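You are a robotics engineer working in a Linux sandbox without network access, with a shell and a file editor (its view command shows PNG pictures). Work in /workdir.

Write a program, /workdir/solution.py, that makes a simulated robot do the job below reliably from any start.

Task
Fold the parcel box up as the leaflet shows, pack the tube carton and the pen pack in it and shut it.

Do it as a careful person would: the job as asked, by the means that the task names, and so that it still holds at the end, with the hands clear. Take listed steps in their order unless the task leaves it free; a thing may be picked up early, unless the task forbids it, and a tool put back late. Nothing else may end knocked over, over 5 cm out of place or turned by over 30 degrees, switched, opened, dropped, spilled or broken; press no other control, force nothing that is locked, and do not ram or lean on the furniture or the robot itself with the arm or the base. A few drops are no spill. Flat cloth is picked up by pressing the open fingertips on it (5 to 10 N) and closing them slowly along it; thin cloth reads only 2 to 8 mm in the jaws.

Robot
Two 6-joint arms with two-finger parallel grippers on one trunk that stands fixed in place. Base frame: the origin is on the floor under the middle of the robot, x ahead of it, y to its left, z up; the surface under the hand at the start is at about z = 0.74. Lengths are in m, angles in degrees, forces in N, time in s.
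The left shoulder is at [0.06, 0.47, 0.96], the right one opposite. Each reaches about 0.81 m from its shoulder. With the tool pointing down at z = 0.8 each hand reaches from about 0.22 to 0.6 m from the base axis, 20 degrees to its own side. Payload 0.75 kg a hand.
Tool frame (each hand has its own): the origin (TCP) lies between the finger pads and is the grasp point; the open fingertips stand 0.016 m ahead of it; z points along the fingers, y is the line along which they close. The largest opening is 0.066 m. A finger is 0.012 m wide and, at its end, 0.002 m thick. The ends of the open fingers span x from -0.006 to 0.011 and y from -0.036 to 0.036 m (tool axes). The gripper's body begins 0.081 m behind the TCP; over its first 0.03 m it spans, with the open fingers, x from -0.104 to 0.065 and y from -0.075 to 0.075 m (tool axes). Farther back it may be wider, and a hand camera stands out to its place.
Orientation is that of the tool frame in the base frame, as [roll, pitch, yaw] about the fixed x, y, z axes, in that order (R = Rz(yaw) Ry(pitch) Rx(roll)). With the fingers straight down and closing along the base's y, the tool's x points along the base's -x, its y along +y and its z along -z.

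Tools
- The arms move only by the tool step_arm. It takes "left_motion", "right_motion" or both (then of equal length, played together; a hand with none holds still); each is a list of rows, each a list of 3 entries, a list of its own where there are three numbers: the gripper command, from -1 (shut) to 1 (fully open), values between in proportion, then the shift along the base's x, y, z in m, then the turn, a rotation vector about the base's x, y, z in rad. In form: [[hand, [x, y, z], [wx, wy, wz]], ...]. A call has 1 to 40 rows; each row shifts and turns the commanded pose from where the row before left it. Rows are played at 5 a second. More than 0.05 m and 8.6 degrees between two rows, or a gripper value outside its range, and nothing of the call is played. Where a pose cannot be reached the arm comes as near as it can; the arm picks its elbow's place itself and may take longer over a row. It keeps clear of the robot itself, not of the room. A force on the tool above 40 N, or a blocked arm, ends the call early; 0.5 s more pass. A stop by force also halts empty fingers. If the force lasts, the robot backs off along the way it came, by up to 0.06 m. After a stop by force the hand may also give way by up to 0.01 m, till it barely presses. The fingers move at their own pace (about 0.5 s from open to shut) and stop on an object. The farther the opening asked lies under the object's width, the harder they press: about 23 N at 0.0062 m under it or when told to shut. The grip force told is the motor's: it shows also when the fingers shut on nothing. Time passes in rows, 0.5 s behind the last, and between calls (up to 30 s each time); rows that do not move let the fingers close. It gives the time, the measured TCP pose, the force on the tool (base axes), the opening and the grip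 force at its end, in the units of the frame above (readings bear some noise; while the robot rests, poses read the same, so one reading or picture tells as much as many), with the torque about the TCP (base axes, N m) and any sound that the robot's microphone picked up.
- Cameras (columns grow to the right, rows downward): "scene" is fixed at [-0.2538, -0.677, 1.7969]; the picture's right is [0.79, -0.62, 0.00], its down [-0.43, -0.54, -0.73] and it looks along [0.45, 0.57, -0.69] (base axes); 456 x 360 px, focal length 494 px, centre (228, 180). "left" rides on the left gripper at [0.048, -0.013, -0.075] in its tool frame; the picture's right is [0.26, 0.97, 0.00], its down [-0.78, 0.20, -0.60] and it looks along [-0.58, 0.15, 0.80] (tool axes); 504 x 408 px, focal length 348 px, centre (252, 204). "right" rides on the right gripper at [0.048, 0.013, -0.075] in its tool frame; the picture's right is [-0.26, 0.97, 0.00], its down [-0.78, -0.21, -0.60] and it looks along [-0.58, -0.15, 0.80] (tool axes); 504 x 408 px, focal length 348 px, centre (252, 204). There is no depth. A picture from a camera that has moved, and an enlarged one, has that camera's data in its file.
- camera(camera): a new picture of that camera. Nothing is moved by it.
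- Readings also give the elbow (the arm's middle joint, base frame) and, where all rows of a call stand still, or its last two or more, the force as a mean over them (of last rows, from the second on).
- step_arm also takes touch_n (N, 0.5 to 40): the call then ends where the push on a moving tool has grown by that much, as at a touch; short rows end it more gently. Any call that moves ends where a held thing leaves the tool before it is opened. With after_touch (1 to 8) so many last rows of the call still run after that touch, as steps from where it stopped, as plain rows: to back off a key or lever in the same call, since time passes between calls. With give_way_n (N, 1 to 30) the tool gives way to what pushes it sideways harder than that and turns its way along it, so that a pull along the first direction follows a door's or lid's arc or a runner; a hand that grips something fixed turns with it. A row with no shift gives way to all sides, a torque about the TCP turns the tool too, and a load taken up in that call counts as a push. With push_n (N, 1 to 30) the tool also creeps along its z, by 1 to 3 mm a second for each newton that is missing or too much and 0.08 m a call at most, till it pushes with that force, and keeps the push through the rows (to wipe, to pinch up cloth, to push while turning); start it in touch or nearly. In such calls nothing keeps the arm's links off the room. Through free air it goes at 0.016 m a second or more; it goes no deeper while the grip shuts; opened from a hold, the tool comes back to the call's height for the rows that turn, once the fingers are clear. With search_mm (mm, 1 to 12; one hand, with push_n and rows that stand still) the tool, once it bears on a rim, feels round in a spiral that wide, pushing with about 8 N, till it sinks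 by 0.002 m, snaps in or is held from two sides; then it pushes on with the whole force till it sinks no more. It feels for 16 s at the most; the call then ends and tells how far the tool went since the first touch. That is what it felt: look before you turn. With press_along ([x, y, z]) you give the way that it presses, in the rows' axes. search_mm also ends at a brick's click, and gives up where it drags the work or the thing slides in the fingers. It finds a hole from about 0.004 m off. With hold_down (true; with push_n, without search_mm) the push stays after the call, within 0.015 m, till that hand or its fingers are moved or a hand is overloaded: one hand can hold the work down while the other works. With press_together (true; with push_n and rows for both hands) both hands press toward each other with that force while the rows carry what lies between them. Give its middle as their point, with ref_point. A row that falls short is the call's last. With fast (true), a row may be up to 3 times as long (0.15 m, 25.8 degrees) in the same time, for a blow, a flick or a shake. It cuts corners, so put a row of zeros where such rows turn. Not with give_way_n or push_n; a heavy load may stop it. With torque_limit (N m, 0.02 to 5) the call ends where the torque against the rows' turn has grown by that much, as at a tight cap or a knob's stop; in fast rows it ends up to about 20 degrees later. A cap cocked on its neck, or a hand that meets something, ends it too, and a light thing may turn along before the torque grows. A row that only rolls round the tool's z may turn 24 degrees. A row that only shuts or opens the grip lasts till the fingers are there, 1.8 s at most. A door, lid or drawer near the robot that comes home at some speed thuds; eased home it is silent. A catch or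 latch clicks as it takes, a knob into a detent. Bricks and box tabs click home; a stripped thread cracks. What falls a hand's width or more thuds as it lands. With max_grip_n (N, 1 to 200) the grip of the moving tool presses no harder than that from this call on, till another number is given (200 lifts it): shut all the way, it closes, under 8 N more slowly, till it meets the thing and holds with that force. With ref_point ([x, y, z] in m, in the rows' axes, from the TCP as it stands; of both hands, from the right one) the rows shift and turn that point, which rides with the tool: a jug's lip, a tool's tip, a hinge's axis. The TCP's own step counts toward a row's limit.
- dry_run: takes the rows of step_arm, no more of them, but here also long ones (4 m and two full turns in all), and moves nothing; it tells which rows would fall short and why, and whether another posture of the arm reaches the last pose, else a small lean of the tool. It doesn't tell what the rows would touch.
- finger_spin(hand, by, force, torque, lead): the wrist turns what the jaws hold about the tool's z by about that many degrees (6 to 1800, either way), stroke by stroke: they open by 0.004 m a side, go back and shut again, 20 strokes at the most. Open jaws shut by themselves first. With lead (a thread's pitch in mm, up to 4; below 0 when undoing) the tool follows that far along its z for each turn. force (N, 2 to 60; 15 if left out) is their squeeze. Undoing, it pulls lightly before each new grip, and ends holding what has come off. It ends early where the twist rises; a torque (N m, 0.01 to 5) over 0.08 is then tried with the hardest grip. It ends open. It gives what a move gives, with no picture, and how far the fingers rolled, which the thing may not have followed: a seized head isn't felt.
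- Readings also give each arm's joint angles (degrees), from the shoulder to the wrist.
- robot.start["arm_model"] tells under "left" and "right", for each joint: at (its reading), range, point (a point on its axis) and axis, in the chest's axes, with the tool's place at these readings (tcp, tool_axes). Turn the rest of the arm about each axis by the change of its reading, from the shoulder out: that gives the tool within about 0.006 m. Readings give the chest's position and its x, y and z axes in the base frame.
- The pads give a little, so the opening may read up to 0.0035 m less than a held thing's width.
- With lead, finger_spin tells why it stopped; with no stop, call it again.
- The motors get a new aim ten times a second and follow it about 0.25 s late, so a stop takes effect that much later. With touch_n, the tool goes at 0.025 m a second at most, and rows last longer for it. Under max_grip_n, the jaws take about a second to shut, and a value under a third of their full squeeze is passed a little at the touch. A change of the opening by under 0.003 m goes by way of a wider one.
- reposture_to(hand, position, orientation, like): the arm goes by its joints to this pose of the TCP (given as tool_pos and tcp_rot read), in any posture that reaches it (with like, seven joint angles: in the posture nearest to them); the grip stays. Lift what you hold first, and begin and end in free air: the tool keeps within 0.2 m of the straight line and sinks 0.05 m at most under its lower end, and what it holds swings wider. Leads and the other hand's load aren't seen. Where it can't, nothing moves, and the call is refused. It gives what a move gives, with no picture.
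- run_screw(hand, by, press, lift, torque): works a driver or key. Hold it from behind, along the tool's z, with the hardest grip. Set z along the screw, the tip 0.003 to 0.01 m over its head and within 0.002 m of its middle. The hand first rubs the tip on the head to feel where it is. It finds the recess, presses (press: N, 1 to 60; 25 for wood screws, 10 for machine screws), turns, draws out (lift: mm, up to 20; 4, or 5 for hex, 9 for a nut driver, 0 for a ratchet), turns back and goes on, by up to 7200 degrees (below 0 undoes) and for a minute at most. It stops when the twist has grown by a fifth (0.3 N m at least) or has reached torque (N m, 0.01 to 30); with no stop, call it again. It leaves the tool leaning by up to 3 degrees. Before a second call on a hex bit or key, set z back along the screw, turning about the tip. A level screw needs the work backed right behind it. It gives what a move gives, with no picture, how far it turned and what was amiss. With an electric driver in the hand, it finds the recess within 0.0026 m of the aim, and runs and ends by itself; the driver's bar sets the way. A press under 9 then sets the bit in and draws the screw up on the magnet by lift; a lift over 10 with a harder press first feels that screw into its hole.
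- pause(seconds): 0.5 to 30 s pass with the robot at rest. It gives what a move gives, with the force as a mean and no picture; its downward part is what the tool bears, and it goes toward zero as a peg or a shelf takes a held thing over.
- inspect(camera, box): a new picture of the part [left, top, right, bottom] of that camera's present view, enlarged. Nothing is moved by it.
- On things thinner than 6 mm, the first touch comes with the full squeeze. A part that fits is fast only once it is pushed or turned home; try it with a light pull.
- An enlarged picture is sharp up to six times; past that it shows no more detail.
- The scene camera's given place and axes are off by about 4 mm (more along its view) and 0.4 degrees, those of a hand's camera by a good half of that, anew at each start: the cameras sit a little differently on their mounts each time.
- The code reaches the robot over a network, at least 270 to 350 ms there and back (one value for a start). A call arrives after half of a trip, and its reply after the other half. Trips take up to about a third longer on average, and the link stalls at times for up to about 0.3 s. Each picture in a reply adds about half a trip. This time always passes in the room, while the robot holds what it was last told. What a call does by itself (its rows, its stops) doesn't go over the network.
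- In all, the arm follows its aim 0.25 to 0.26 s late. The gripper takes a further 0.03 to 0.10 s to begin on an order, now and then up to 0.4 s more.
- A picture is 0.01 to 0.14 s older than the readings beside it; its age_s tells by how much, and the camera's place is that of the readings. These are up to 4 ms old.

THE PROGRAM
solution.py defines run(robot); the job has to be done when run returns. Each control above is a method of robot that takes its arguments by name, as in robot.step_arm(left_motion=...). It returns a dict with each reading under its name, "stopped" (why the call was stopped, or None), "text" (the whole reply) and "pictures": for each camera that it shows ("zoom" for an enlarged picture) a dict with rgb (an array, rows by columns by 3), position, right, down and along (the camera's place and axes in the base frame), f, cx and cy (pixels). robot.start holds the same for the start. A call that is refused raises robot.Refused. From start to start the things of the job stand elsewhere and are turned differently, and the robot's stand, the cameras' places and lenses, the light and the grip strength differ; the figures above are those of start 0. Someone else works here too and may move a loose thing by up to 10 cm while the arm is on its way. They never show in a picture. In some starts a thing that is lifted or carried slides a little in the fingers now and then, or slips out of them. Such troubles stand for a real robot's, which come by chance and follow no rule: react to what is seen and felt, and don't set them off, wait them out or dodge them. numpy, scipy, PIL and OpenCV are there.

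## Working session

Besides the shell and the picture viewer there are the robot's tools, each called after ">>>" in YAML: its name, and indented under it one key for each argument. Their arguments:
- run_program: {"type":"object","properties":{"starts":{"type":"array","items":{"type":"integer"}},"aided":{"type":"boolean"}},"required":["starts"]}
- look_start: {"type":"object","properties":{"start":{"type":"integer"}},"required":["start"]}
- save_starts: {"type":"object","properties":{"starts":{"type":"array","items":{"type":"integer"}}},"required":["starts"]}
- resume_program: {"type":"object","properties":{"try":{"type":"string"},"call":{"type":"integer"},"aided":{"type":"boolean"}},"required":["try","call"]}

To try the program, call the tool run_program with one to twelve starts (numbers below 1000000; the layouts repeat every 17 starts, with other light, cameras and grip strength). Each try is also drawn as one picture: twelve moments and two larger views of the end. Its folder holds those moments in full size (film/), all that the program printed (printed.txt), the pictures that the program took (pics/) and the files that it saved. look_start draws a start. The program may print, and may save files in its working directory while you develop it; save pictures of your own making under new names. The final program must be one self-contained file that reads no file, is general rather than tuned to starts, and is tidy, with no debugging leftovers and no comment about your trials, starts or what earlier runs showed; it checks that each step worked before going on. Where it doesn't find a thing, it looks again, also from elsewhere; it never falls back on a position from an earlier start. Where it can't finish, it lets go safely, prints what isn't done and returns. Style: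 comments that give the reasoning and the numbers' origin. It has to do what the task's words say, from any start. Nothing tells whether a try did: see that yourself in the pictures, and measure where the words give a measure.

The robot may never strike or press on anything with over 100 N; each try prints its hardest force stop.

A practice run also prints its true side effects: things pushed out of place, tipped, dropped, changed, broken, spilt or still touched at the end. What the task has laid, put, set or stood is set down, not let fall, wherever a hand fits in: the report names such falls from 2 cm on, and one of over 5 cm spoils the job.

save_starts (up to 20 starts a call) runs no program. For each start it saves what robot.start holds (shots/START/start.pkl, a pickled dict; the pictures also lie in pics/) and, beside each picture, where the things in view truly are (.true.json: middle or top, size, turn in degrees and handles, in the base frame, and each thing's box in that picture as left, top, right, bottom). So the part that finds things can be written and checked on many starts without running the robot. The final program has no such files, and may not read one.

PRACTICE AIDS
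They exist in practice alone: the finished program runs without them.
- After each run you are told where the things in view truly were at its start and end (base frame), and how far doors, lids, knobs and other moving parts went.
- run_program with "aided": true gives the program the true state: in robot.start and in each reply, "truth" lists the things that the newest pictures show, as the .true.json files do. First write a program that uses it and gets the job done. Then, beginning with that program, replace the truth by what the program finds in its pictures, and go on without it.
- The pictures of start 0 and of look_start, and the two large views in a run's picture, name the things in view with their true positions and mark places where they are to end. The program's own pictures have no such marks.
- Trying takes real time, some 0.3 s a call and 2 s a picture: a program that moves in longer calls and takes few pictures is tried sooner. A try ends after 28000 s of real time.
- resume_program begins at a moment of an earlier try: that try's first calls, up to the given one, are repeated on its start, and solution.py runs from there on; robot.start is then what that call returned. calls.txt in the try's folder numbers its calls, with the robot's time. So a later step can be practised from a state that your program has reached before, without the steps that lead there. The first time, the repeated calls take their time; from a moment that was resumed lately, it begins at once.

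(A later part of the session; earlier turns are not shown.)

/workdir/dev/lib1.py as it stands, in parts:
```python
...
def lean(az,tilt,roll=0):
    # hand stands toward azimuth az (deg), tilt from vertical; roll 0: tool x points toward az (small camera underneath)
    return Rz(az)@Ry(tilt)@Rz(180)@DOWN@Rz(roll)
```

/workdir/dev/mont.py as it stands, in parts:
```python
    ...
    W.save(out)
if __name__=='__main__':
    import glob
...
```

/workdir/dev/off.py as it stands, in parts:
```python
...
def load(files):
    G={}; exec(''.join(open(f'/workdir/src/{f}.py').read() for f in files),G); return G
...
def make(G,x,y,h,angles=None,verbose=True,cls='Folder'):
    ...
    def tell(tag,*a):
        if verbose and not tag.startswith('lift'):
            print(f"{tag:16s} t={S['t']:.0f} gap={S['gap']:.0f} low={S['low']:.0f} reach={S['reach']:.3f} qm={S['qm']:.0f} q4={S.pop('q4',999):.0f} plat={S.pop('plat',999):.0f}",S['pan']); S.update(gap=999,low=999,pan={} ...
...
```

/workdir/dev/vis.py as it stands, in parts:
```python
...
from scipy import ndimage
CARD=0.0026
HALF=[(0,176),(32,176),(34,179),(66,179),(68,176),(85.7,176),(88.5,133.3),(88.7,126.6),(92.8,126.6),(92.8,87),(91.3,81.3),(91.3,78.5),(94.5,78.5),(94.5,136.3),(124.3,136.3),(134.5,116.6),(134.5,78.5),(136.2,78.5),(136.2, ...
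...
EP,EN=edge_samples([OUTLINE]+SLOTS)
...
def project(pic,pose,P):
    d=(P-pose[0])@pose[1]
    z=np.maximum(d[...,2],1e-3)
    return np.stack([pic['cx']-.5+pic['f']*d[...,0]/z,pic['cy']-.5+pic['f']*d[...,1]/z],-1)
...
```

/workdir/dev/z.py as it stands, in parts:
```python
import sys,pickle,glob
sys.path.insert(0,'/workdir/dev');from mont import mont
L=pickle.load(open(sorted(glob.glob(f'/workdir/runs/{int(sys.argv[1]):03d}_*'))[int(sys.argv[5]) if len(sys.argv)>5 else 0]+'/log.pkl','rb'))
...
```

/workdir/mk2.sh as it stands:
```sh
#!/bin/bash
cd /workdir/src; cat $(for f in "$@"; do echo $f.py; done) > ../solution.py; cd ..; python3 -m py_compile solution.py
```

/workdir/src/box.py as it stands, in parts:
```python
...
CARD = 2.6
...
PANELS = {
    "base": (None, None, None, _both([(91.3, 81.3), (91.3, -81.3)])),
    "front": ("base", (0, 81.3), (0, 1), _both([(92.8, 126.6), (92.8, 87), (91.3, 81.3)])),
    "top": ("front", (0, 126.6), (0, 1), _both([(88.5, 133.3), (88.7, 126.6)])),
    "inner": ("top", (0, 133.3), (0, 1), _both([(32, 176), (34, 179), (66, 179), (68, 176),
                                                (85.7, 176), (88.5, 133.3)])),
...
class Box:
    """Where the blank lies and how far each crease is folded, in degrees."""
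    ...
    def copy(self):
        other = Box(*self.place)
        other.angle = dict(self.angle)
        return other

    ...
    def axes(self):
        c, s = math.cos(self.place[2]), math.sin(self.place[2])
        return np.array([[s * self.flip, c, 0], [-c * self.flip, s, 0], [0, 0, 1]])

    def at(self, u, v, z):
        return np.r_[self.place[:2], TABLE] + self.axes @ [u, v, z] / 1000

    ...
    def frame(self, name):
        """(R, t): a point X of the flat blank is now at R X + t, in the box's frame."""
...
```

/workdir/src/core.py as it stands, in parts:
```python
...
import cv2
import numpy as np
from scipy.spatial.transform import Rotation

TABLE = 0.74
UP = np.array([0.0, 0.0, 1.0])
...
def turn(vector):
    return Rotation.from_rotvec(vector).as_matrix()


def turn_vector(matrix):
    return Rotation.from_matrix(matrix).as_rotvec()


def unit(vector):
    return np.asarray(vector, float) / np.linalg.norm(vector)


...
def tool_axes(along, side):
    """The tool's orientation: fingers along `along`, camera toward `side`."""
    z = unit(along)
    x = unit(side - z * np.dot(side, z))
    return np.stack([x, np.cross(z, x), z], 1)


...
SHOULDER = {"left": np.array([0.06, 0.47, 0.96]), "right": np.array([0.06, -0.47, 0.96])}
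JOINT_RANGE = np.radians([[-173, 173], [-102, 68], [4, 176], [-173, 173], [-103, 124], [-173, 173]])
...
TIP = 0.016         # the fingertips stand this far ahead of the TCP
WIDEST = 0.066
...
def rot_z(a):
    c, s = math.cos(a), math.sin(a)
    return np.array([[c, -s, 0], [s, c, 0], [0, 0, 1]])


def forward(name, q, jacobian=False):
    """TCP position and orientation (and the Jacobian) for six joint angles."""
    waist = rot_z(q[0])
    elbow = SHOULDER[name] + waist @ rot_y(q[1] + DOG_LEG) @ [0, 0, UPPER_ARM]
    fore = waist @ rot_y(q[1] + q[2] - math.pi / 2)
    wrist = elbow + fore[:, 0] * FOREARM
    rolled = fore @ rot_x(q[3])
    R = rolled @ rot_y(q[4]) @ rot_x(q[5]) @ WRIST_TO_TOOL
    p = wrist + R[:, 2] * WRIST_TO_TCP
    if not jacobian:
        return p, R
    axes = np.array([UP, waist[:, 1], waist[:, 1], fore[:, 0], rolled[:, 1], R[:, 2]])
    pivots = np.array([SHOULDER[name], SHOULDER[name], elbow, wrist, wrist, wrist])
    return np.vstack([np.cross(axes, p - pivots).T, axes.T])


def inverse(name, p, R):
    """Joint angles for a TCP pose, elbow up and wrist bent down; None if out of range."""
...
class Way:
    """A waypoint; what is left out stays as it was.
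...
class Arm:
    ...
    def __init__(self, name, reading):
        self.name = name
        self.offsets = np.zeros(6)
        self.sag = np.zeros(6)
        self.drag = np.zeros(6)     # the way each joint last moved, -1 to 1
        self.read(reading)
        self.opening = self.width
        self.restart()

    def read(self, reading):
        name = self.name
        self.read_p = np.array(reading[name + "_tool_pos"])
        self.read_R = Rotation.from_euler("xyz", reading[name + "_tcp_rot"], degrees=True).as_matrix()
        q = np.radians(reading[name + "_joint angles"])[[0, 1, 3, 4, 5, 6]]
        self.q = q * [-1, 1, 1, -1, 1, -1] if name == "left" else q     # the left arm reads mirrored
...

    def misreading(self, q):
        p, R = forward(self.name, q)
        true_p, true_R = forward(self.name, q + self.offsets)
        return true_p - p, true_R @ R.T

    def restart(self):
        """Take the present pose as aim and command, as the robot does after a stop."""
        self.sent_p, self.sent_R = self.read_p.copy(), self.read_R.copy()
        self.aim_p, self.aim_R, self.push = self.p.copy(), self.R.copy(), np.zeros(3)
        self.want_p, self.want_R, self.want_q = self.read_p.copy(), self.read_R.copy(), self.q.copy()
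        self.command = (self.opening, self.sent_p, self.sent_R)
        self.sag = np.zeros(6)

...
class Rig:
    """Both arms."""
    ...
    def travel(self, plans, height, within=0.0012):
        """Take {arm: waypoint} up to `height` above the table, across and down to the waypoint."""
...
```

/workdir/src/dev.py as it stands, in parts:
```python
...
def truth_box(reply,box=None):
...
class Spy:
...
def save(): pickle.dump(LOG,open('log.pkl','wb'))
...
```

View /workdir/m.png

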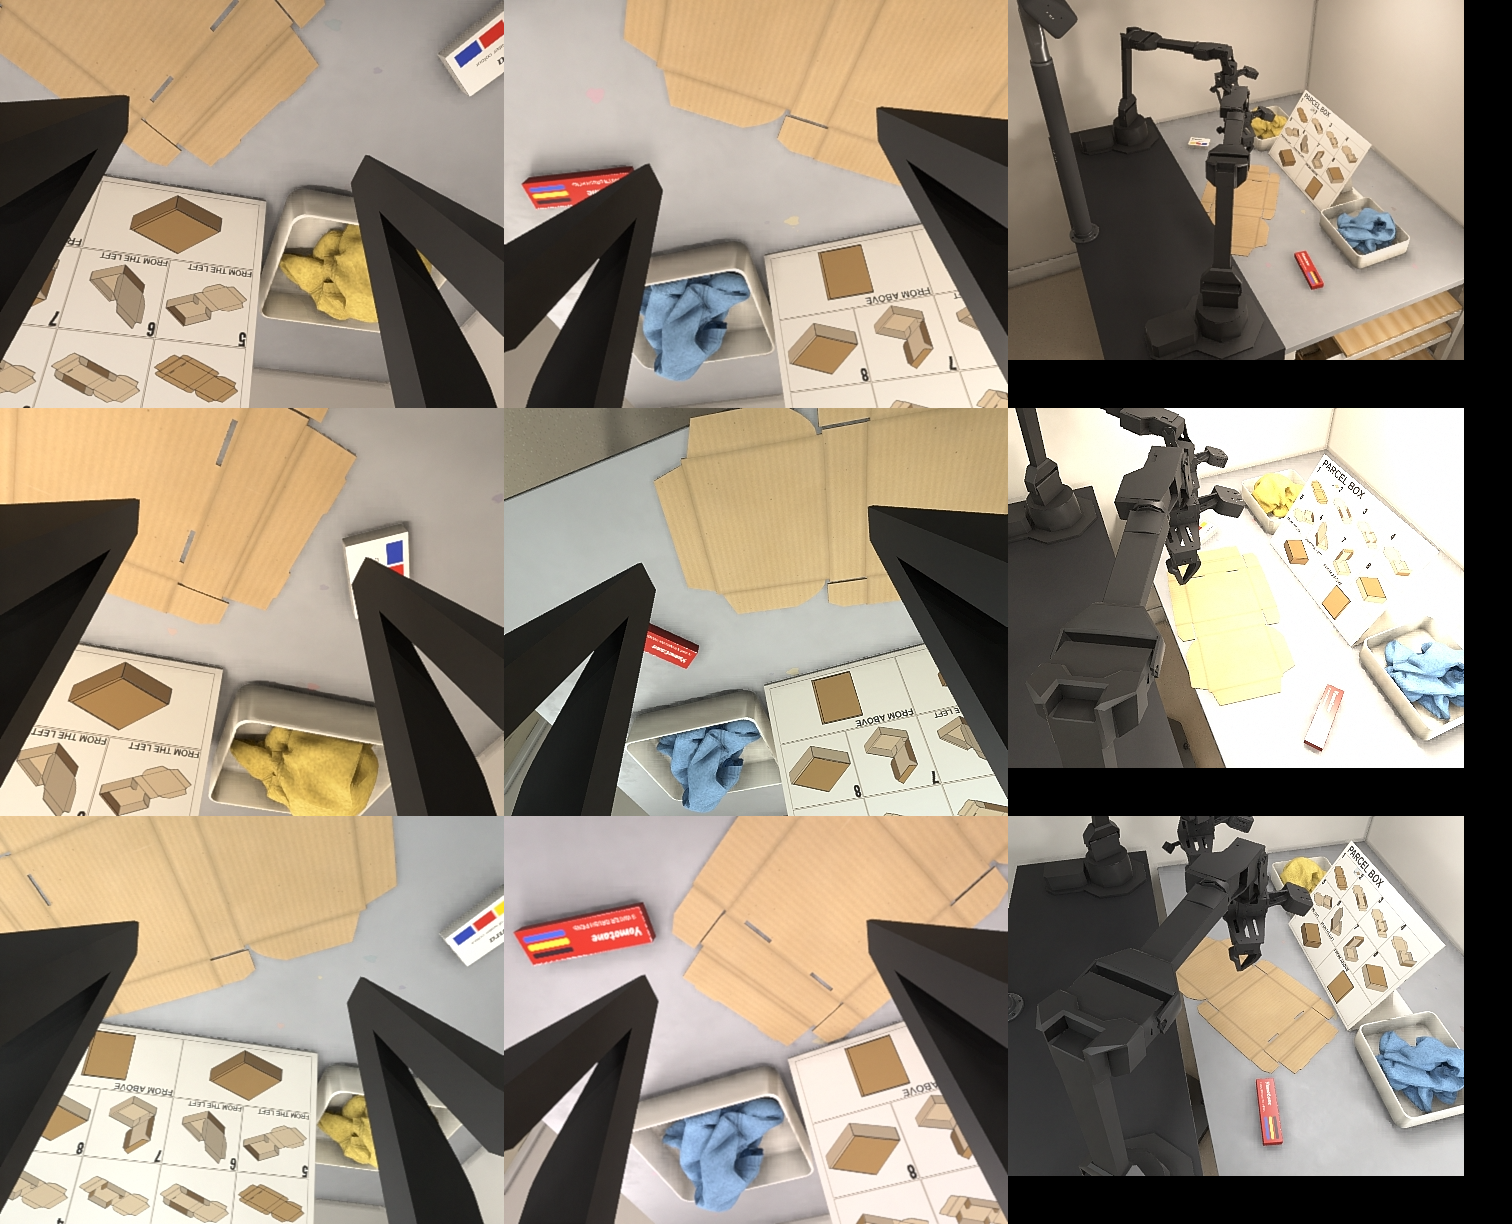

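```bash
cd /workdir
cat > dev/design.py <<'E'
import sys,numpy as np
sys.path.insert(0,'/workdir/dev')
exec(open('/workdir/src/core.py').read()); exec(open('/workdir/src/box.py').read())
Rot=Rotation
exec(open('/workdir/dev/vis.py').read().replace('CARD=0.0026',''))
def mount(name):
    s=1 if name=='left' else -1
    M=np.array([[.26*s,.97,0],[-.78,.205*s,-.6],[-.58,.15*s,.8]]).T
    return np.array([.048,-.013*s,-.075]),Rot.from_matrix(M).as_matrix()
def campose(name,q,e):
    p,R=forward(name,q+e[:6]); m,M=mount(name); C=R@M
    return p+R@m+C@e[6:9],C@turn(e[9:12])
pic=dict(f=348,cx=252,cy=204)
def free(uv,name):
    u,v=uv.T
    if name=='right': u=504-u
    ok=(u>3)&(u<500)&(v>3)&(v<404)
    ok&=~((v>90)&(u<140-(v-110)*.55)); ok&=~((v>145)&(u>345+(v-170)*.3)&((v>145+(u-375)*.7)))
    return ok
def vantage(name,aim,lean,cam,dist,row=90):
    s=1 if name=='left' else -1
    up=np.array([np.tan(np.radians(lean[0])),s*np.tan(np.radians(lean[1])),1])
    R=tool_axes(-up,np.array([cam[0],s*cam[1],0.])); m,M=mount(name)
    ray=R@M@unit([0,(row-204)/348,1]); return aim-ray*dist-R@m,R
def info(name,q,box):
    def f(x):
        b=Box(*(box.place+x[24:])); P=np.r_[b.place[:2],TABLE]+np.c_[EP,np.full(len(EP),.0026)]@b.axes.T
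        e=x[:12] if name=='left' else x[12:24]; p,R=campose(name,q,e); return P,p,R,b
    P,p,R,b=f(np.zeros(27)); uv=project(pic,(p,R),P); ok=free(uv,name)&((P-p)@R[:,2]>.03)
    if ok.sum()<40: return None
    N=np.c_[EN,np.zeros(len(EN))]@b.axes.T; T=np.cross(N,UP); t=project(pic,(p,R),P+T*1e-4)-uv; t/=np.linalg.norm(t,axis=1)[:,None]; n=np.c_[t[:,1],-t[:,0]][ok]
    J=np.stack([((project(pic,(p+d[:3],turn(d[3:])@R),P[ok])-uv[ok])*n).sum(1)/1e-5 for d in np.eye(6)*1e-5],1)
    C=np.linalg.inv(J.T@J/2.0**2+np.eye(6))+np.diag([.0004**2]*3+[.002**2]*3)
    def rel(x):
        _,p1,R1,b1=f(x); W=b.axes@b1.axes.T
        return np.r_[np.r_[b.place[:2],TABLE]+W@(p1-np.r_[b1.place[:2],TABLE])-p,turn_vector(W@R1@R.T)]
    H=np.stack([rel(d)/1e-5 for d in np.eye(27)*1e-5],1)
    return H.T@np.linalg.solve(C,H)
SIG=np.r_[[.025]*6,[.0014]*3,[.0026]*3]; SIG=np.r_[SIG,SIG,1,1,1]
def work(name):
    s=1 if name=='left' else -1; out=[]
    for x,y,lean,cam in((.3,.17,(0,10),(-1,0)),(.48,.17,(0,10),(-1,0)),(.3,.1,(0,0),(0,1)),(.46,.1,(0,0),(0,-1)),(.37,.2,(0,54),(-1,0)),(.37,.1,(0,0),(-1,0)),(.38,0.0,(0,42),(-1,0))):
        up=np.array([np.tan(np.radians(lean[0])),s*np.tan(np.radians(lean[1])),1]); R=tool_axes(-up,np.array([cam[0],s*cam[1],0.]))
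        q=inverse(name,np.array([x,s*y,.77]),R)
        if q is not None:
            J=forward(name,q,True)[:3]; G=np.zeros((3,27)); k=0 if s>0 else 12; G[:,k:k+6]=J; out.append(G)
    return np.array(out)
WK=np.concatenate([work('left'),work('right')])
def score(I):
    C=np.linalg.inv(I+np.diag(1/SIG**2)); return np.sqrt(np.einsum('kai,ij,kaj->ka',WK,C,WK).mean(0))*1e3
if __name__=='__main__':
    boxes=[Box(.346,.224,np.radians(96)),Box(.424,.027,np.radians(82)),Box(.37,.096,np.radians(57)),Box(.289,.129,np.radians(88)),Box(.444,-.094,np.radians(-96)),Box(.444,.202,np.radians(72))]
    C=[(lean,cam,d,v) for lean in((0,0),(25,0),(-20,0),(0,25),(0,45),(20,30),(-20,30),(0,-15)) for cam in((-1,0),(0,1),(0,-1),(-1,1),(-1,-1),(1,1)) for d in(.2,.33) for v in(0,1)]
    I={}
    for c in C:
        L=[]
        for b in boxes:
            tot=np.zeros((27,27))
            for name,s in(('left',1),('right',-1)):
                end=s*b.flip; aim=b.at(0,(150,60)[c[3]] if end>0 else (-280,-190)[c[3]],0)
                p,R=vantage(name,aim,*c[:3]); q=inverse(name,p,R)
                mid=b.at(0,-65,0)
                if q is None or np.degrees(np.minimum(q-JOINT_RANGE[:,0],JOINT_RANGE[:,1]-q).min())<5 or q[4]<.35 or p[2]<.83 or not .24<p[0]<.5 or s*(p[1]-mid[1])<.1 or s*(p[1]-R[1,2]*.2-mid[1])<.1: continue
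                i=info(name,q,b)
                if i is not None: tot+=i
            L.append(tot)
        I[c]=np.array(L)
    cur=np.zeros((len(boxes),27,27))
    for k in range(7):
        sc={c:np.array([score(i) for i in cur+I[c]]) for c in C}; best=min(sc,key=lambda c:(sc[c]**2).sum()); cur+=I[best]
        print(best,np.linalg.norm(sc[best],axis=1).round(1),sc[best].mean(0).round(2),[(int(i[0,0]>0),int(i[12,12]>0)) for i in I[best]])
E
time python3 dev/design.py
```

```text
((0, 0), (0, 1), 0.2, 1) [6.3 6.1 6.7 6.9 5.9 5.9] [4.44 4.1  1.84] [(1, 1), (1, 1), (1, 1), (1, 1), (1, 1), (1, 1)]
((0, 45), (0, 1), 0.33, 1) [2.4 2.3 2.5 2.4 2.3 2.4] [1.47 1.6  0.96] [(1, 1), (1, 1), (1, 1), (1, 1), (1, 1), (1, 1)]
((0, 45), (0, -1), 0.2, 1) [1.8 1.7 1.8 1.8 1.8 1.7] [1.04 1.14 0.83] [(1, 1), (1, 1), (1, 1), (1, 1), (1, 1), (1, 1)]
((-20, 0), (0, 1), 0.2, 1) [1.5 1.4 1.6 1.5 1.4 1.4] [0.88 0.93 0.7 ] [(1, 1), (1, 1), (1, 1), (1, 1), (1, 1), (1, 1)]
((0, 45), (0, 1), 0.33, 0) [1.3 1.2 1.5 1.2 1.2 1.2] [0.73 0.81 0.63] [(1, 1), (1, 1), (1, 1), (1, 1), (1, 1), (1, 1)]
((20, 30), (1, 1), 0.33, 1) [1.1 1.1 1.2 1.  1.2 1.1] [0.64 0.74 0.57] [(1, 1), (1, 1), (1, 1), (1, 1), (0, 0), (1, 1)]
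((25, 0), (-1, 0), 0.2, 1) [1.1 1.  1.1 0.9 1.1 1. ] [0.59 0.67 0.54] [(1, 1), (1, 1), (1, 1), (1, 1), (1, 1), (1, 1)]
real	0m9.422s
user	0m9.234s
sys	0m0.203s
```

```bash
cd /workdir; cat > dev/col.py <<'E'
import pickle,json,sys,numpy as np
exec(open('/workdir/src/core.py').read()); Rot=Rotation
exec(open('/workdir/dev/vis.py').read())
np.set_printoptions(precision=2,suppress=True,linewidth=200)
rows=[]
for k in range(37):
    s=pickle.load(open(f'shots/{k}/start.pkl','rb'))
    for c in('left','right'):
        a=cv2.blur(s['pictures'][c]['rgb'].astype(np.float32),(5,5)); V=a.mean(2)
        m=(V>100)&(a[...,0]<1.35*a[...,2])&(a[...,2]<1.3*a[...,0]); m[200:]=0
        if m.sum()<500: print(k,c,'none'); continue
        g=np.median(a[m],0); w=a/g; r=(w[...,0]-w[...,2])/(w[...,0]+w[...,2]+1e-3); h=(w[...,1]-w[...,2])/(w[...,0]-w[...,2]+1e-6)
        t=(r>.12)&(V>100); t[160:]=0; t=cv2.erode(t.astype(np.uint8),np.ones((15,15)))>0
        fing=np.r_[V[130:200,0:40].ravel(),V[200:260,380:400].ravel()] if c=='left' else np.r_[V[130:200,-40:].ravel(),V[200:260,104:124].ravel()]
        if t.sum()>500: rows.append([k,*g,np.median(r[t]),np.median(h[t]),np.median(w[t].mean(1)),np.percentile(fing,97)/g.mean(),np.percentile(abs(r[m]),90)])
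rows=np.array(rows); print(len(rows)); print(np.percentile(rows,[0,5,50,95,100],axis=0))
E
python3 dev/col.py
```

```text
72
[[  0.   127.64 130.04 122.24   0.13   0.58   0.85   0.26   0.  ]
 [  1.55 140.04 137.98 137.17   0.21   0.58   0.88   0.31   0.  ]
 [ 18.   170.14 166.18 161.38   0.22   0.6    0.98   0.35   0.01]
 [ 34.45 205.55 201.48 195.02   0.23   0.61   1.09   0.41   0.09]
 [ 36.   211.6  205.36 203.92   0.23   0.64   1.11   0.43   0.1 ]]
```

```bash
cd /workdir; cat > src/sight.py <<'E'

# ---------------------------------------------------------------------------
# Seeing
# ---------------------------------------------------------------------------

CARD_TINT = 0.22    # (red - blue) / (red + blue) of the card; the table has 0
CARD_HUE = 0.6      # (green - blue) / (red - blue) of the card; yellow has 0.8, red 0


def sample(image, pixels):
    pixels = np.asarray(pixels, np.float32)
    values = cv2.remap(image, pixels.reshape(-1, pixels.shape[-2], 2), None, cv2.INTER_LINEAR)
    return values.reshape(pixels.shape[:-1] + image.shape[2:])


def table_grey(pictures):
    """The table's colour in a camera's pictures: the commonest tint that is nearly grey."""
    rgb = np.vstack([cv2.blur(picture["rgb"], (5, 5))[::3, ::3].reshape(-1, 3) for picture in pictures]) + 1.0
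    rgb = rgb[rgb.mean(1) > 0.55 * np.percentile(rgb.mean(1), 90)]
    tint = np.log(rgb[:, 0] / rgb[:, 2])
    counts, bounds = np.histogram(tint, 25, (-0.25, 0.25))
    return np.median(rgb[np.abs(tint - bounds[counts.argmax()] - 0.01) < 0.03], 0)


class View:
    """A picture of a hand camera: where it was taken, what is card in it and what the hands hide."""

    def __init__(self, arm, picture):
        self.arm, self.q = arm, arm.q.copy()
        self.read_p = np.array(picture["position"])
        self.read_R = Rotation.from_matrix(np.stack([picture[k] for k in ("right", "down", "along")], 1)).as_matrix()
        self.f, self.centre = picture["f"], np.array([picture["cx"], picture["cy"]]) - 0.5
        self.rgb = cv2.GaussianBlur((picture["rgb"] / arm.grey).astype(np.float32), (0, 0), 0.7)
        red, green, blue = cv2.split(self.rgb)
        self.light = (red + green + blue) / 3
        self.tint = (red - blue) / (red + blue + 0.05) / CARD_TINT
        # The hands are black: under half as light as the table, and not tinted like shaded card.
        dark = ((self.light < 0.5) & (self.tint < 0.45)).astype(np.uint8)
        hidden = cv2.dilate(cv2.morphologyEx(dark, cv2.MORPH_OPEN, np.ones((7, 7), np.uint8)), np.ones((7, 7), np.uint8))
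        self.open = (1 - hidden).astype(np.float32)
        self.card = (np.abs(self.tint - 1.2) < 0.7) & (np.abs(green - blue - CARD_HUE * (red - blue)) < 0.17 * (red - blue))

    def pose(self, errors=None):
        """The camera's true position and axes, given the arm's six joint offsets and six mounting errors."""
        errors = np.r_[self.arm.offsets, self.arm.mount] if errors is None else errors
        p0, R0 = forward(self.arm.name, self.q)
        p1, R1 = forward(self.arm.name, self.q + errors[:6])
        R = R1 @ R0.T @ self.read_R
        return p1 + R1 @ R0.T @ (self.read_p - p0) + R @ errors[6:9], R @ turn(errors[9:])

    def project(self, points, pose=None):
        p, R = pose or self.pose()
        ahead = (points - p) @ R
        return self.centre + self.f * ahead[..., :2] / np.maximum(ahead[..., 2:], 0.005)

    def outline(self, faces, pose):
        """Which pixels a body made of these polygons covers."""
        mask = np.zeros(self.light.shape, np.uint8)
        for face in faces:
            cv2.fillPoly(mask, [np.clip(self.project(face, pose) * 8, -4e4, 4e4).round().astype(np.int32)], 1, shift=3)
        return mask.astype(np.float32)


def edge_samples(outline, spacing=5.0):
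    """Points along a polygon (mm), and the polygon's direction at each."""
    points, ways = [], []
    for a, b in zip(outline, np.roll(outline, -1, 0)):
        count = int(np.linalg.norm(b - a) / spacing + 0.2)
        points += [a + (b - a) * (i + 0.5) / count for i in range(count)]
        ways += [unit(b - a)] * count
    return np.array(points), np.array(ways)


def panel_edges(outline):
    """A panel's two faces, and samples of their edges as pairs of points 1 mm apart."""
    faces = [np.c_[outline, np.full(len(outline), z)] for z in (0, CARD)]
    pairs = [np.stack([points, points + ways], 1) for points, ways in map(edge_samples, faces)]
    return faces, np.vstack(pairs)


SHAPES = {name: panel_edges(np.array(panel[3], float)) for name, panel in PANELS.items()}


def box_shape(box, faces=False):
    """The box's edge samples in the base frame or, with `faces`, its polygons."""
    origin, axes, parts = box.at(0, 0, 0), box.axes / 1000, []
    for name, (both, pairs) in SHAPES.items():
        R, t = box.frame(name)
        if faces:
            low, high = (origin + (face @ R.T + t) @ axes.T for face in both)
            parts += [low, high] + [np.array([low[i - 1], low[i], high[i], high[i - 1]]) for i in range(len(low))]
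        else:
            parts.append(origin + (pairs @ R.T + t) @ axes.T)
    return parts if faces else np.vstack(parts)


def find_edges(view, pose, pairs, faces, feature, reach):
    """Match the samples on a body's outline to where `feature` falls from 1 to 0 in the picture.

    Gives the samples' numbers, their outward normals in the picture, how far
    along these the edge was found (nan where none was), all in pixels.
    """
    pixels = view.project(pairs, pose)
    at, way = pixels[:, 0], pixels[:, 1] - pixels[:, 0]
    normal = way[:, ::-1] * [1, -1] / (np.linalg.norm(way, axis=1, keepdims=True) + 1e-9)
    mask = view.outline(faces, pose)
    left, right = sample(mask, at + 1.5 * normal), sample(mask, at - 1.5 * normal)
    normal *= np.sign(right - left)[:, None]
    clear = (sample(view.open, at + 3 * normal) > 0.99) & (sample(view.open, at - 3 * normal) > 0.99)
    which = np.flatnonzero((np.abs(left - right) > 0.9) & clear & (sample(mask, at + 4 * normal) == 0))
    if not len(which):
        return which, normal[which], np.zeros(0)
    at, normal = at[which], normal[which]
    steps = np.arange(-reach - 2, reach + 2.1, 0.5)
    line = at[:, None] + normal[:, None] * steps[:, None]
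    values, seen = np.clip(sample(feature, line), -0.2, 1.2), sample(view.open, line) > 0.99
    fall = (values[:, :-6] - values[:, 6:]) * (seen[:, :-6] & seen[:, 6:])
    best = (np.minimum(fall, 0.6) + 0.2 * fall) * np.exp(-0.7 * (steps[3:-3] / reach) ** 2)
    rows, best = np.arange(len(which))[:, None], best.argmax(1)[:, None]
    near = np.clip(best + np.arange(-4, 5), 0, fall.shape[1] - 1)
    weights = np.maximum(fall[rows, near], 0) ** 3 + 1e-9
    found = (weights * steps[3:-3][near]).sum(1) / weights.sum(1)
    return which, normal, np.where(fall[rows, best][:, 0] > 0.35, (at * normal).sum(1) + found, np.nan)


class Fit:
    """Moves a model till its outline lies on the edges in the pictures.

    `model(x)` gives a body and the camera pose for each view, and
    `shape(body, faces)` that body's edges; x starts at zero and is held there
    by its standard deviations `spread`.
    """

    def __init__(self, views, features, model, shape, spread, reaches=(24, 24, 16, 10, 6, 4, 3)):
        self.x, prior = np.zeros(len(spread)), np.diag(1 / np.square(spread))
        for reach in reaches:
            body, poses = model(self.x)
            pairs, faces = shape(body), shape(body, True)
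            matches = [find_edges(*each, pairs, faces, feature, reach) for *each, feature in zip(views, poses, features)]

            def misses(x):
                body, poses = model(x)
                points = shape(body)[:, 0]
                return np.concatenate([(view.project(points[which], pose) * normal).sum(1) - found
                                       for view, pose, (which, normal, found) in zip(views, poses, matches)])

            miss, start = misses(self.x), self.x
            slope = np.stack([misses(self.x + step) - miss for step in np.diag(spread) * 1e-3], 1) / spread * 1e3
            slope, first, scale = slope[~np.isnan(miss)], miss[~np.isnan(miss)], max(reach / 4, 0.8)
            for _ in range(8):
                left = first + slope @ (self.x - start)
                # Neighbouring samples err alike, so each counts as a ninth.
                weight = 1 / (1 + (left / scale) ** 2) ** 2 / (3 * scale) ** 2
                self.information = slope.T @ (slope * weight[:, None])
                self.x = self.x - np.linalg.solve(self.information + prior, slope.T @ (weight * left) + prior @ self.x)
        self.doubt = np.sqrt(np.diag(np.linalg.inv(self.information + prior)))
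        self.matched = int((np.abs(left) < 1.5).sum())
        self.share = self.matched / max(len(miss), 1)


def search(views, box, places):
    """Of the given (x, y, heading), those where the box covers card and has bare table round it, best first."""
    origin, axes = box.at(0, 0, 0), box.axes
    inside = np.vstack([0.7 * face + 0.3 * face.mean(0) for face in box_shape(box, True) if np.ptp(face, axis=0).sum() > 0.06][::2])
    inside = (inside - origin) @ axes
    shadow = np.zeros((200, 200), np.uint8)       # the footprint, at 5 mm a pixel
    for face in box_shape(box, True):
        cv2.fillPoly(shadow, [(((face - origin) @ axes)[:, :2] * 200 + 100).astype(np.int32)], 1)
    rim = max(cv2.findContours(cv2.dilate(shadow, np.ones((7, 7), np.uint8)), cv2.RETR_EXTERNAL, cv2.CHAIN_APPROX_NONE)[0], key=len)[::4, 0]
    points = np.vstack([inside, np.c_[(rim - 100) / 200, np.zeros(len(rim))]]).astype(np.float32)
    weights = np.r_[np.full(len(inside), 1 / len(inside)), np.full(len(rim), -1 / len(rim))]
    maps = [cv2.blur((2 * view.card - 1).astype(np.float32) * view.open, (9, 9)) for view in views]
    scores = np.zeros(len(places))
    for heading in np.unique(places[:, 2]):
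        rows = places[:, 2] == heading
        there = (points @ Box(0, 0, heading).axes.T)[None] + np.c_[places[rows, :2], np.full(rows.sum(), TABLE)][:, None]
        for view, image in zip(views, maps):
            scores[rows] += sample(image, view.project(there)) @ weights
    return places[np.argsort(-scores)]


def grid(xs, ys, headings):
    return np.stack(np.meshgrid(xs, ys, headings), -1).reshape(-1, 3)
E
cat > src/calib.py <<'E'

class Eyes:
    """The hand cameras, and how the arms that carry them read wrong."""

    # Standard deviations of the joint offsets, and of a camera's place and axes on its mount.
    SPREAD = np.r_[[0.025] * 6, [0.0014] * 3, [0.0026] * 3]

    def __init__(self, rig):
        self.rig, self.sightings = rig, []

    def views(self, *arms):
        return [View(arm, self.rig.picture(arm.name)) for arm in arms or self.rig.arms.values()]

    def vantage(self, arm, aim, lean, camera, distance):
        """A waypoint from which the camera has `aim` in the free upper part of its picture.

        `lean` (degrees) and `camera` are given ahead and toward the arm's own side.
        """
        own = np.array([1, np.sign(SHOULDER[arm.name][1]), 1])
        R = tool_axes(-own * np.r_[np.tan(np.radians(lean)), 1], own * np.r_[camera, 0])
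        ray = R @ arm.camera_R @ unit([0, -0.33, 1])
        return Way(aim - ray * distance + R @ ([0, 0, TIP] - arm.camera_p), R, WIDEST)

    def sight(self, view, box, spread):
        """Where a camera stood relative to the flat blank, from the blank's outline in its picture."""
        p, R = view.pose()
        fit = Fit([view], [view.tint], lambda x: (box, [(p + x[:3], turn(x[3:]) @ R)]), box_shape,
                  np.repeat(spread, 3), (30, 30, 20, 20, 12, 8, 5, 3, 3))
        # The play in the joints leaves about 0.4 mm and 0.1 degrees that no offset explains.
        doubt = np.linalg.inv(fit.information + np.eye(6)) + np.diag(np.repeat([0.0004, 0.002], 3) ** 2)
        fit.view, fit.box, fit.pose = view, box.copy(), (p + fit.x[:3], turn(fit.x[3:]) @ R)
        fit.weight = np.linalg.cholesky(np.linalg.inv(doubt)).T
        return fit

    def calibrate(self, box):
        """Solve for the arms' errors and the blank's place that explain all sightings best."""
        arms = list(self.rig.arms.values())

        def misses(x):
            out = [x[:24] / np.tile(self.SPREAD, 2), (x[24:] - box.place) / 0.1]
            for fit in self.sightings:
                p, R = fit.view.pose(x[12 * arms.index(fit.view.arm):][:12])
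                back = rot_z(fit.box.place[2] - x[26])
                p = back @ (p - np.r_[x[24:26], 0]) + np.r_[fit.box.place[:2], 0]
                out.append(fit.weight @ np.r_[p - fit.pose[0], turn_vector(back @ R @ fit.pose[1].T)])
            return np.concatenate(out)

        start = np.concatenate([np.r_[arm.offsets, arm.mount] for arm in arms] + [box.place])
        result = least_squares(misses, start, loss="soft_l1", f_scale=2, x_scale=0.01)
        for arm, errors in zip(arms, result.x[:24].reshape(2, 12)):
            arm.correct(errors[:6], errors[6:])
        box.place = result.x[24:]
        return np.linalg.norm(result.fun[27:].reshape(-1, 6), axis=1)
E
python3 - <<'E'
import re
s=open('/workdir/src/core.py').read()
s=s.replace("import numpy as np\nfrom scipy.spatial","import numpy as np\nfrom scipy.optimize import least_squares\nfrom scipy.spatial")
s=s.replace("""        self.offsets = np.zeros(6)
        self.sag""","""        self.offsets, self.mount = np.zeros(6), np.zeros(6)
        self.sag""")
s=s.replace("""        self.opening = self.width
        self.restart()
""","""        self.opening = self.width
        self.restart()
        if "pictures" in reading and name in reading["pictures"]:
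            picture = reading["pictures"][name]
            self.grey = table_grey([picture])
            self.camera_p = (picture["position"] - self.read_p) @ self.read_R
            self.camera_R = self.read_R.T @ np.stack([picture[k] for k in ("right", "down", "along")], 1)
""")
s=s.replace("""    def misreading(self, q):""","""    def correct(self, offsets, mount):
        \"\"\"Take on a new calibration; the hand is then to stay where it truly is.\"\"\"
        self.offsets, self.mount = offsets, mount
        shift, twist = self.misreading(self.q)
        p, R = self.read_p + shift, twist @ self.read_R
        self.aim_p, self.aim_R = self.aim_p + p - self.p, R @ self.R.T @ self.aim_R
        self.p, self.R = p, R

    def misreading(self, q):""")
open('/workdir/src/core.py','w').write(s)
E
cat > src/x1.py <<'E'
SURVEY=[(0.36,0.40),(0.36,0.15)]
VANT=[((25,0),(-1,0),.2,1),((0,0),(0,1),.2,1),((-20,0),(0,1),.2,1),((0,45),(0,1),.33,1),((0,45),(0,1),.33,0),((20,30),(1,1),.33,1),((0,45),(0,-1),.2,1),((0,45),(-1,0),.2,0)]
def program(rig,eyes,box_of):
    arms=list(rig.arms.values())
    for x,y in SURVEY:
        rig.travel({a:eyes.vantage(a,np.array([x-.06,y*np.sign(SHOULDER[a.name][1]),TABLE]),(15,0),(-1,0),.42) for a in arms},.2,within=1)
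        eyes.views()
    b=box_of()
    for lean,cam,d,v in VANT:
        plans={}
        for a in arms:
            s=np.sign(SHOULDER[a.name][1]); aim=b.at(0,(150,60)[v] if s*b.flip>0 else (-280,-190)[v],0)
            w=eyes.vantage(a,aim,lean,cam,d); q=inverse(a.name,w.point-w.R[:,2]*TIP,w.R)
            if q is None or np.degrees(np.minimum(q-JOINT_RANGE[:,0],JOINT_RANGE[:,1]-q).min())<5 or q[4]<.35 or w.point[2]<.81 or not .22<w.point[0]<.52: print('skip',a.name,lean,cam,np.round(w.point*1e3)); continue
            plans[a]=w
        if plans:
            rig.travel(plans,.1,within=1); eyes.views(*plans)
        rig.tell(str((lean,cam)))
def run(robot):
    spy=Spy(robot); rig=Rig(spy); spy.rig=rig; rig.tell=lambda t:None
    try:
        program(rig,Eyes(rig),lambda:truth_box({'truth':list(KNOWN.values())}))
        print('t',rig.reply['time'])
    finally: save()
E
cat > dev/t.py <<'E'
import sys; sys.path.insert(0,'/workdir/dev')
from off import *
import pickle
G=load(['core','box','sight','calib','fold','dev','x1'])
st=pickle.load(open('/workdir/shots/1/start.pkl','rb'))
for x,y,h in((.346,.224,96),(.37,.096,57),(.325,.046,112),(.289,.129,88),(.444,.202,72),(.41,-.077,-60),(.444,-.094,-96)):
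    J=make(G,x,y,np.float64(h)); rig=J.rig
    for n,a in rig.arms.items():
        r=G['Arm'](n,st); a.camera_p,a.camera_R=r.camera_p,r.camera_R
    e=G['Eyes'](rig); e.views=lambda *a:None; rig.tell=lambda t:None
    G['program'](rig,e,lambda:J.box); J.tell(f'{x},{y},{h}')
E
python3 dev/t.py
```

```text
skip right (25, 0) (-1, 0) [396.  40. 836.]
0.346,0.224,96   t=51 gap=49 low=75 reach=0.584 qm=14 q4=30 plat=60 {}
skip right (0, 45) (0, 1) [ 202. -334.  860.]
skip right (0, 45) (-1, 0) [ 204. -206.  814.]
0.37,0.096,57    t=51 gap=51 low=75 reach=0.572 qm=16 q4=31 plat=4 {}
0.325,0.046,112  t=50 gap=47 low=75 reach=0.577 qm=14 q4=37 plat=31 {}
0.289,0.129,88   t=50 gap=42 low=75 reach=0.548 qm=16 q4=32 plat=15 {}
skip right (25, 0) (-1, 0) [415.  26. 836.]
skip left (20, 30) (1, 1) [555. 403. 893.]
0.444,0.202,72   t=50 gap=52 low=75 reach=0.583 qm=14 q4=33 plat=88 {}
skip right (25, 0) (-1, 0) [ 470. -124.  836.]
skip right (20, 30) (1, 1) [ 531. -274.  893.]
0.41,-0.077,-60  t=50 gap=19 low=75 reach=0.548 qm=16 q4=36 plat=40 {}
skip left (25, 0) (-1, 0) [493.  92. 835.]
skip left (20, 30) (1, 1) [556. 238. 893.]
skip right (20, 30) (1, 1) [ 528. -299.  893.]
0.444,-0.094,-96 t=39 gap=44 low=75 reach=0.598 qm=6 q4=41 plat=131 {}
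```

```bash
cd /workdir; python3 - <<'E'
s=open('src/x1.py').read()
s=s.replace("(150,60)[v] if s*b.flip>0 else (-280,-190)[v]","(150,95)[v] if s*b.flip>0 else (-280,-225)[v]")
s=s.replace("w=eyes.vantage(a,aim,lean,cam,d); q","w=eyes.vantage(a,aim,lean,cam,d); w.point[0]=np.clip(w.point[0],.27,.47); q")
s=s.replace("((25,0),(-1,0),.2,1)","((20,10),(-1,0),.22,1)").replace("(0.36,0.15)]","(0.36,0.16)]")
open('src/x1.py','w').write(s)
E
python3 dev/t.py; ./mk2.sh core box sight calib fold dev x1
```

```text
0.346,0.224,96   t=51 gap=120 low=75 reach=0.591 qm=11 q4=27 plat=56 {}
0.37,0.096,57    t=50 gap=99 low=75 reach=0.542 qm=17 q4=34 plat=32 {}
0.325,0.046,112  t=49 gap=111 low=75 reach=0.542 qm=17 q4=39 plat=34 {}
0.289,0.129,88   t=49 gap=123 low=75 reach=0.542 qm=17 q4=35 plat=34 {}
0.444,0.202,72   t=50 gap=114 low=75 reach=0.586 qm=13 q4=31 plat=81 {}
0.41,-0.077,-60  t=49 gap=116 low=75 reach=0.558 qm=17 q4=38 plat=34 {}
0.444,-0.094,-96 t=49 gap=119 low=75 reach=0.571 qm=17 q4=38 plat=128 {}
```

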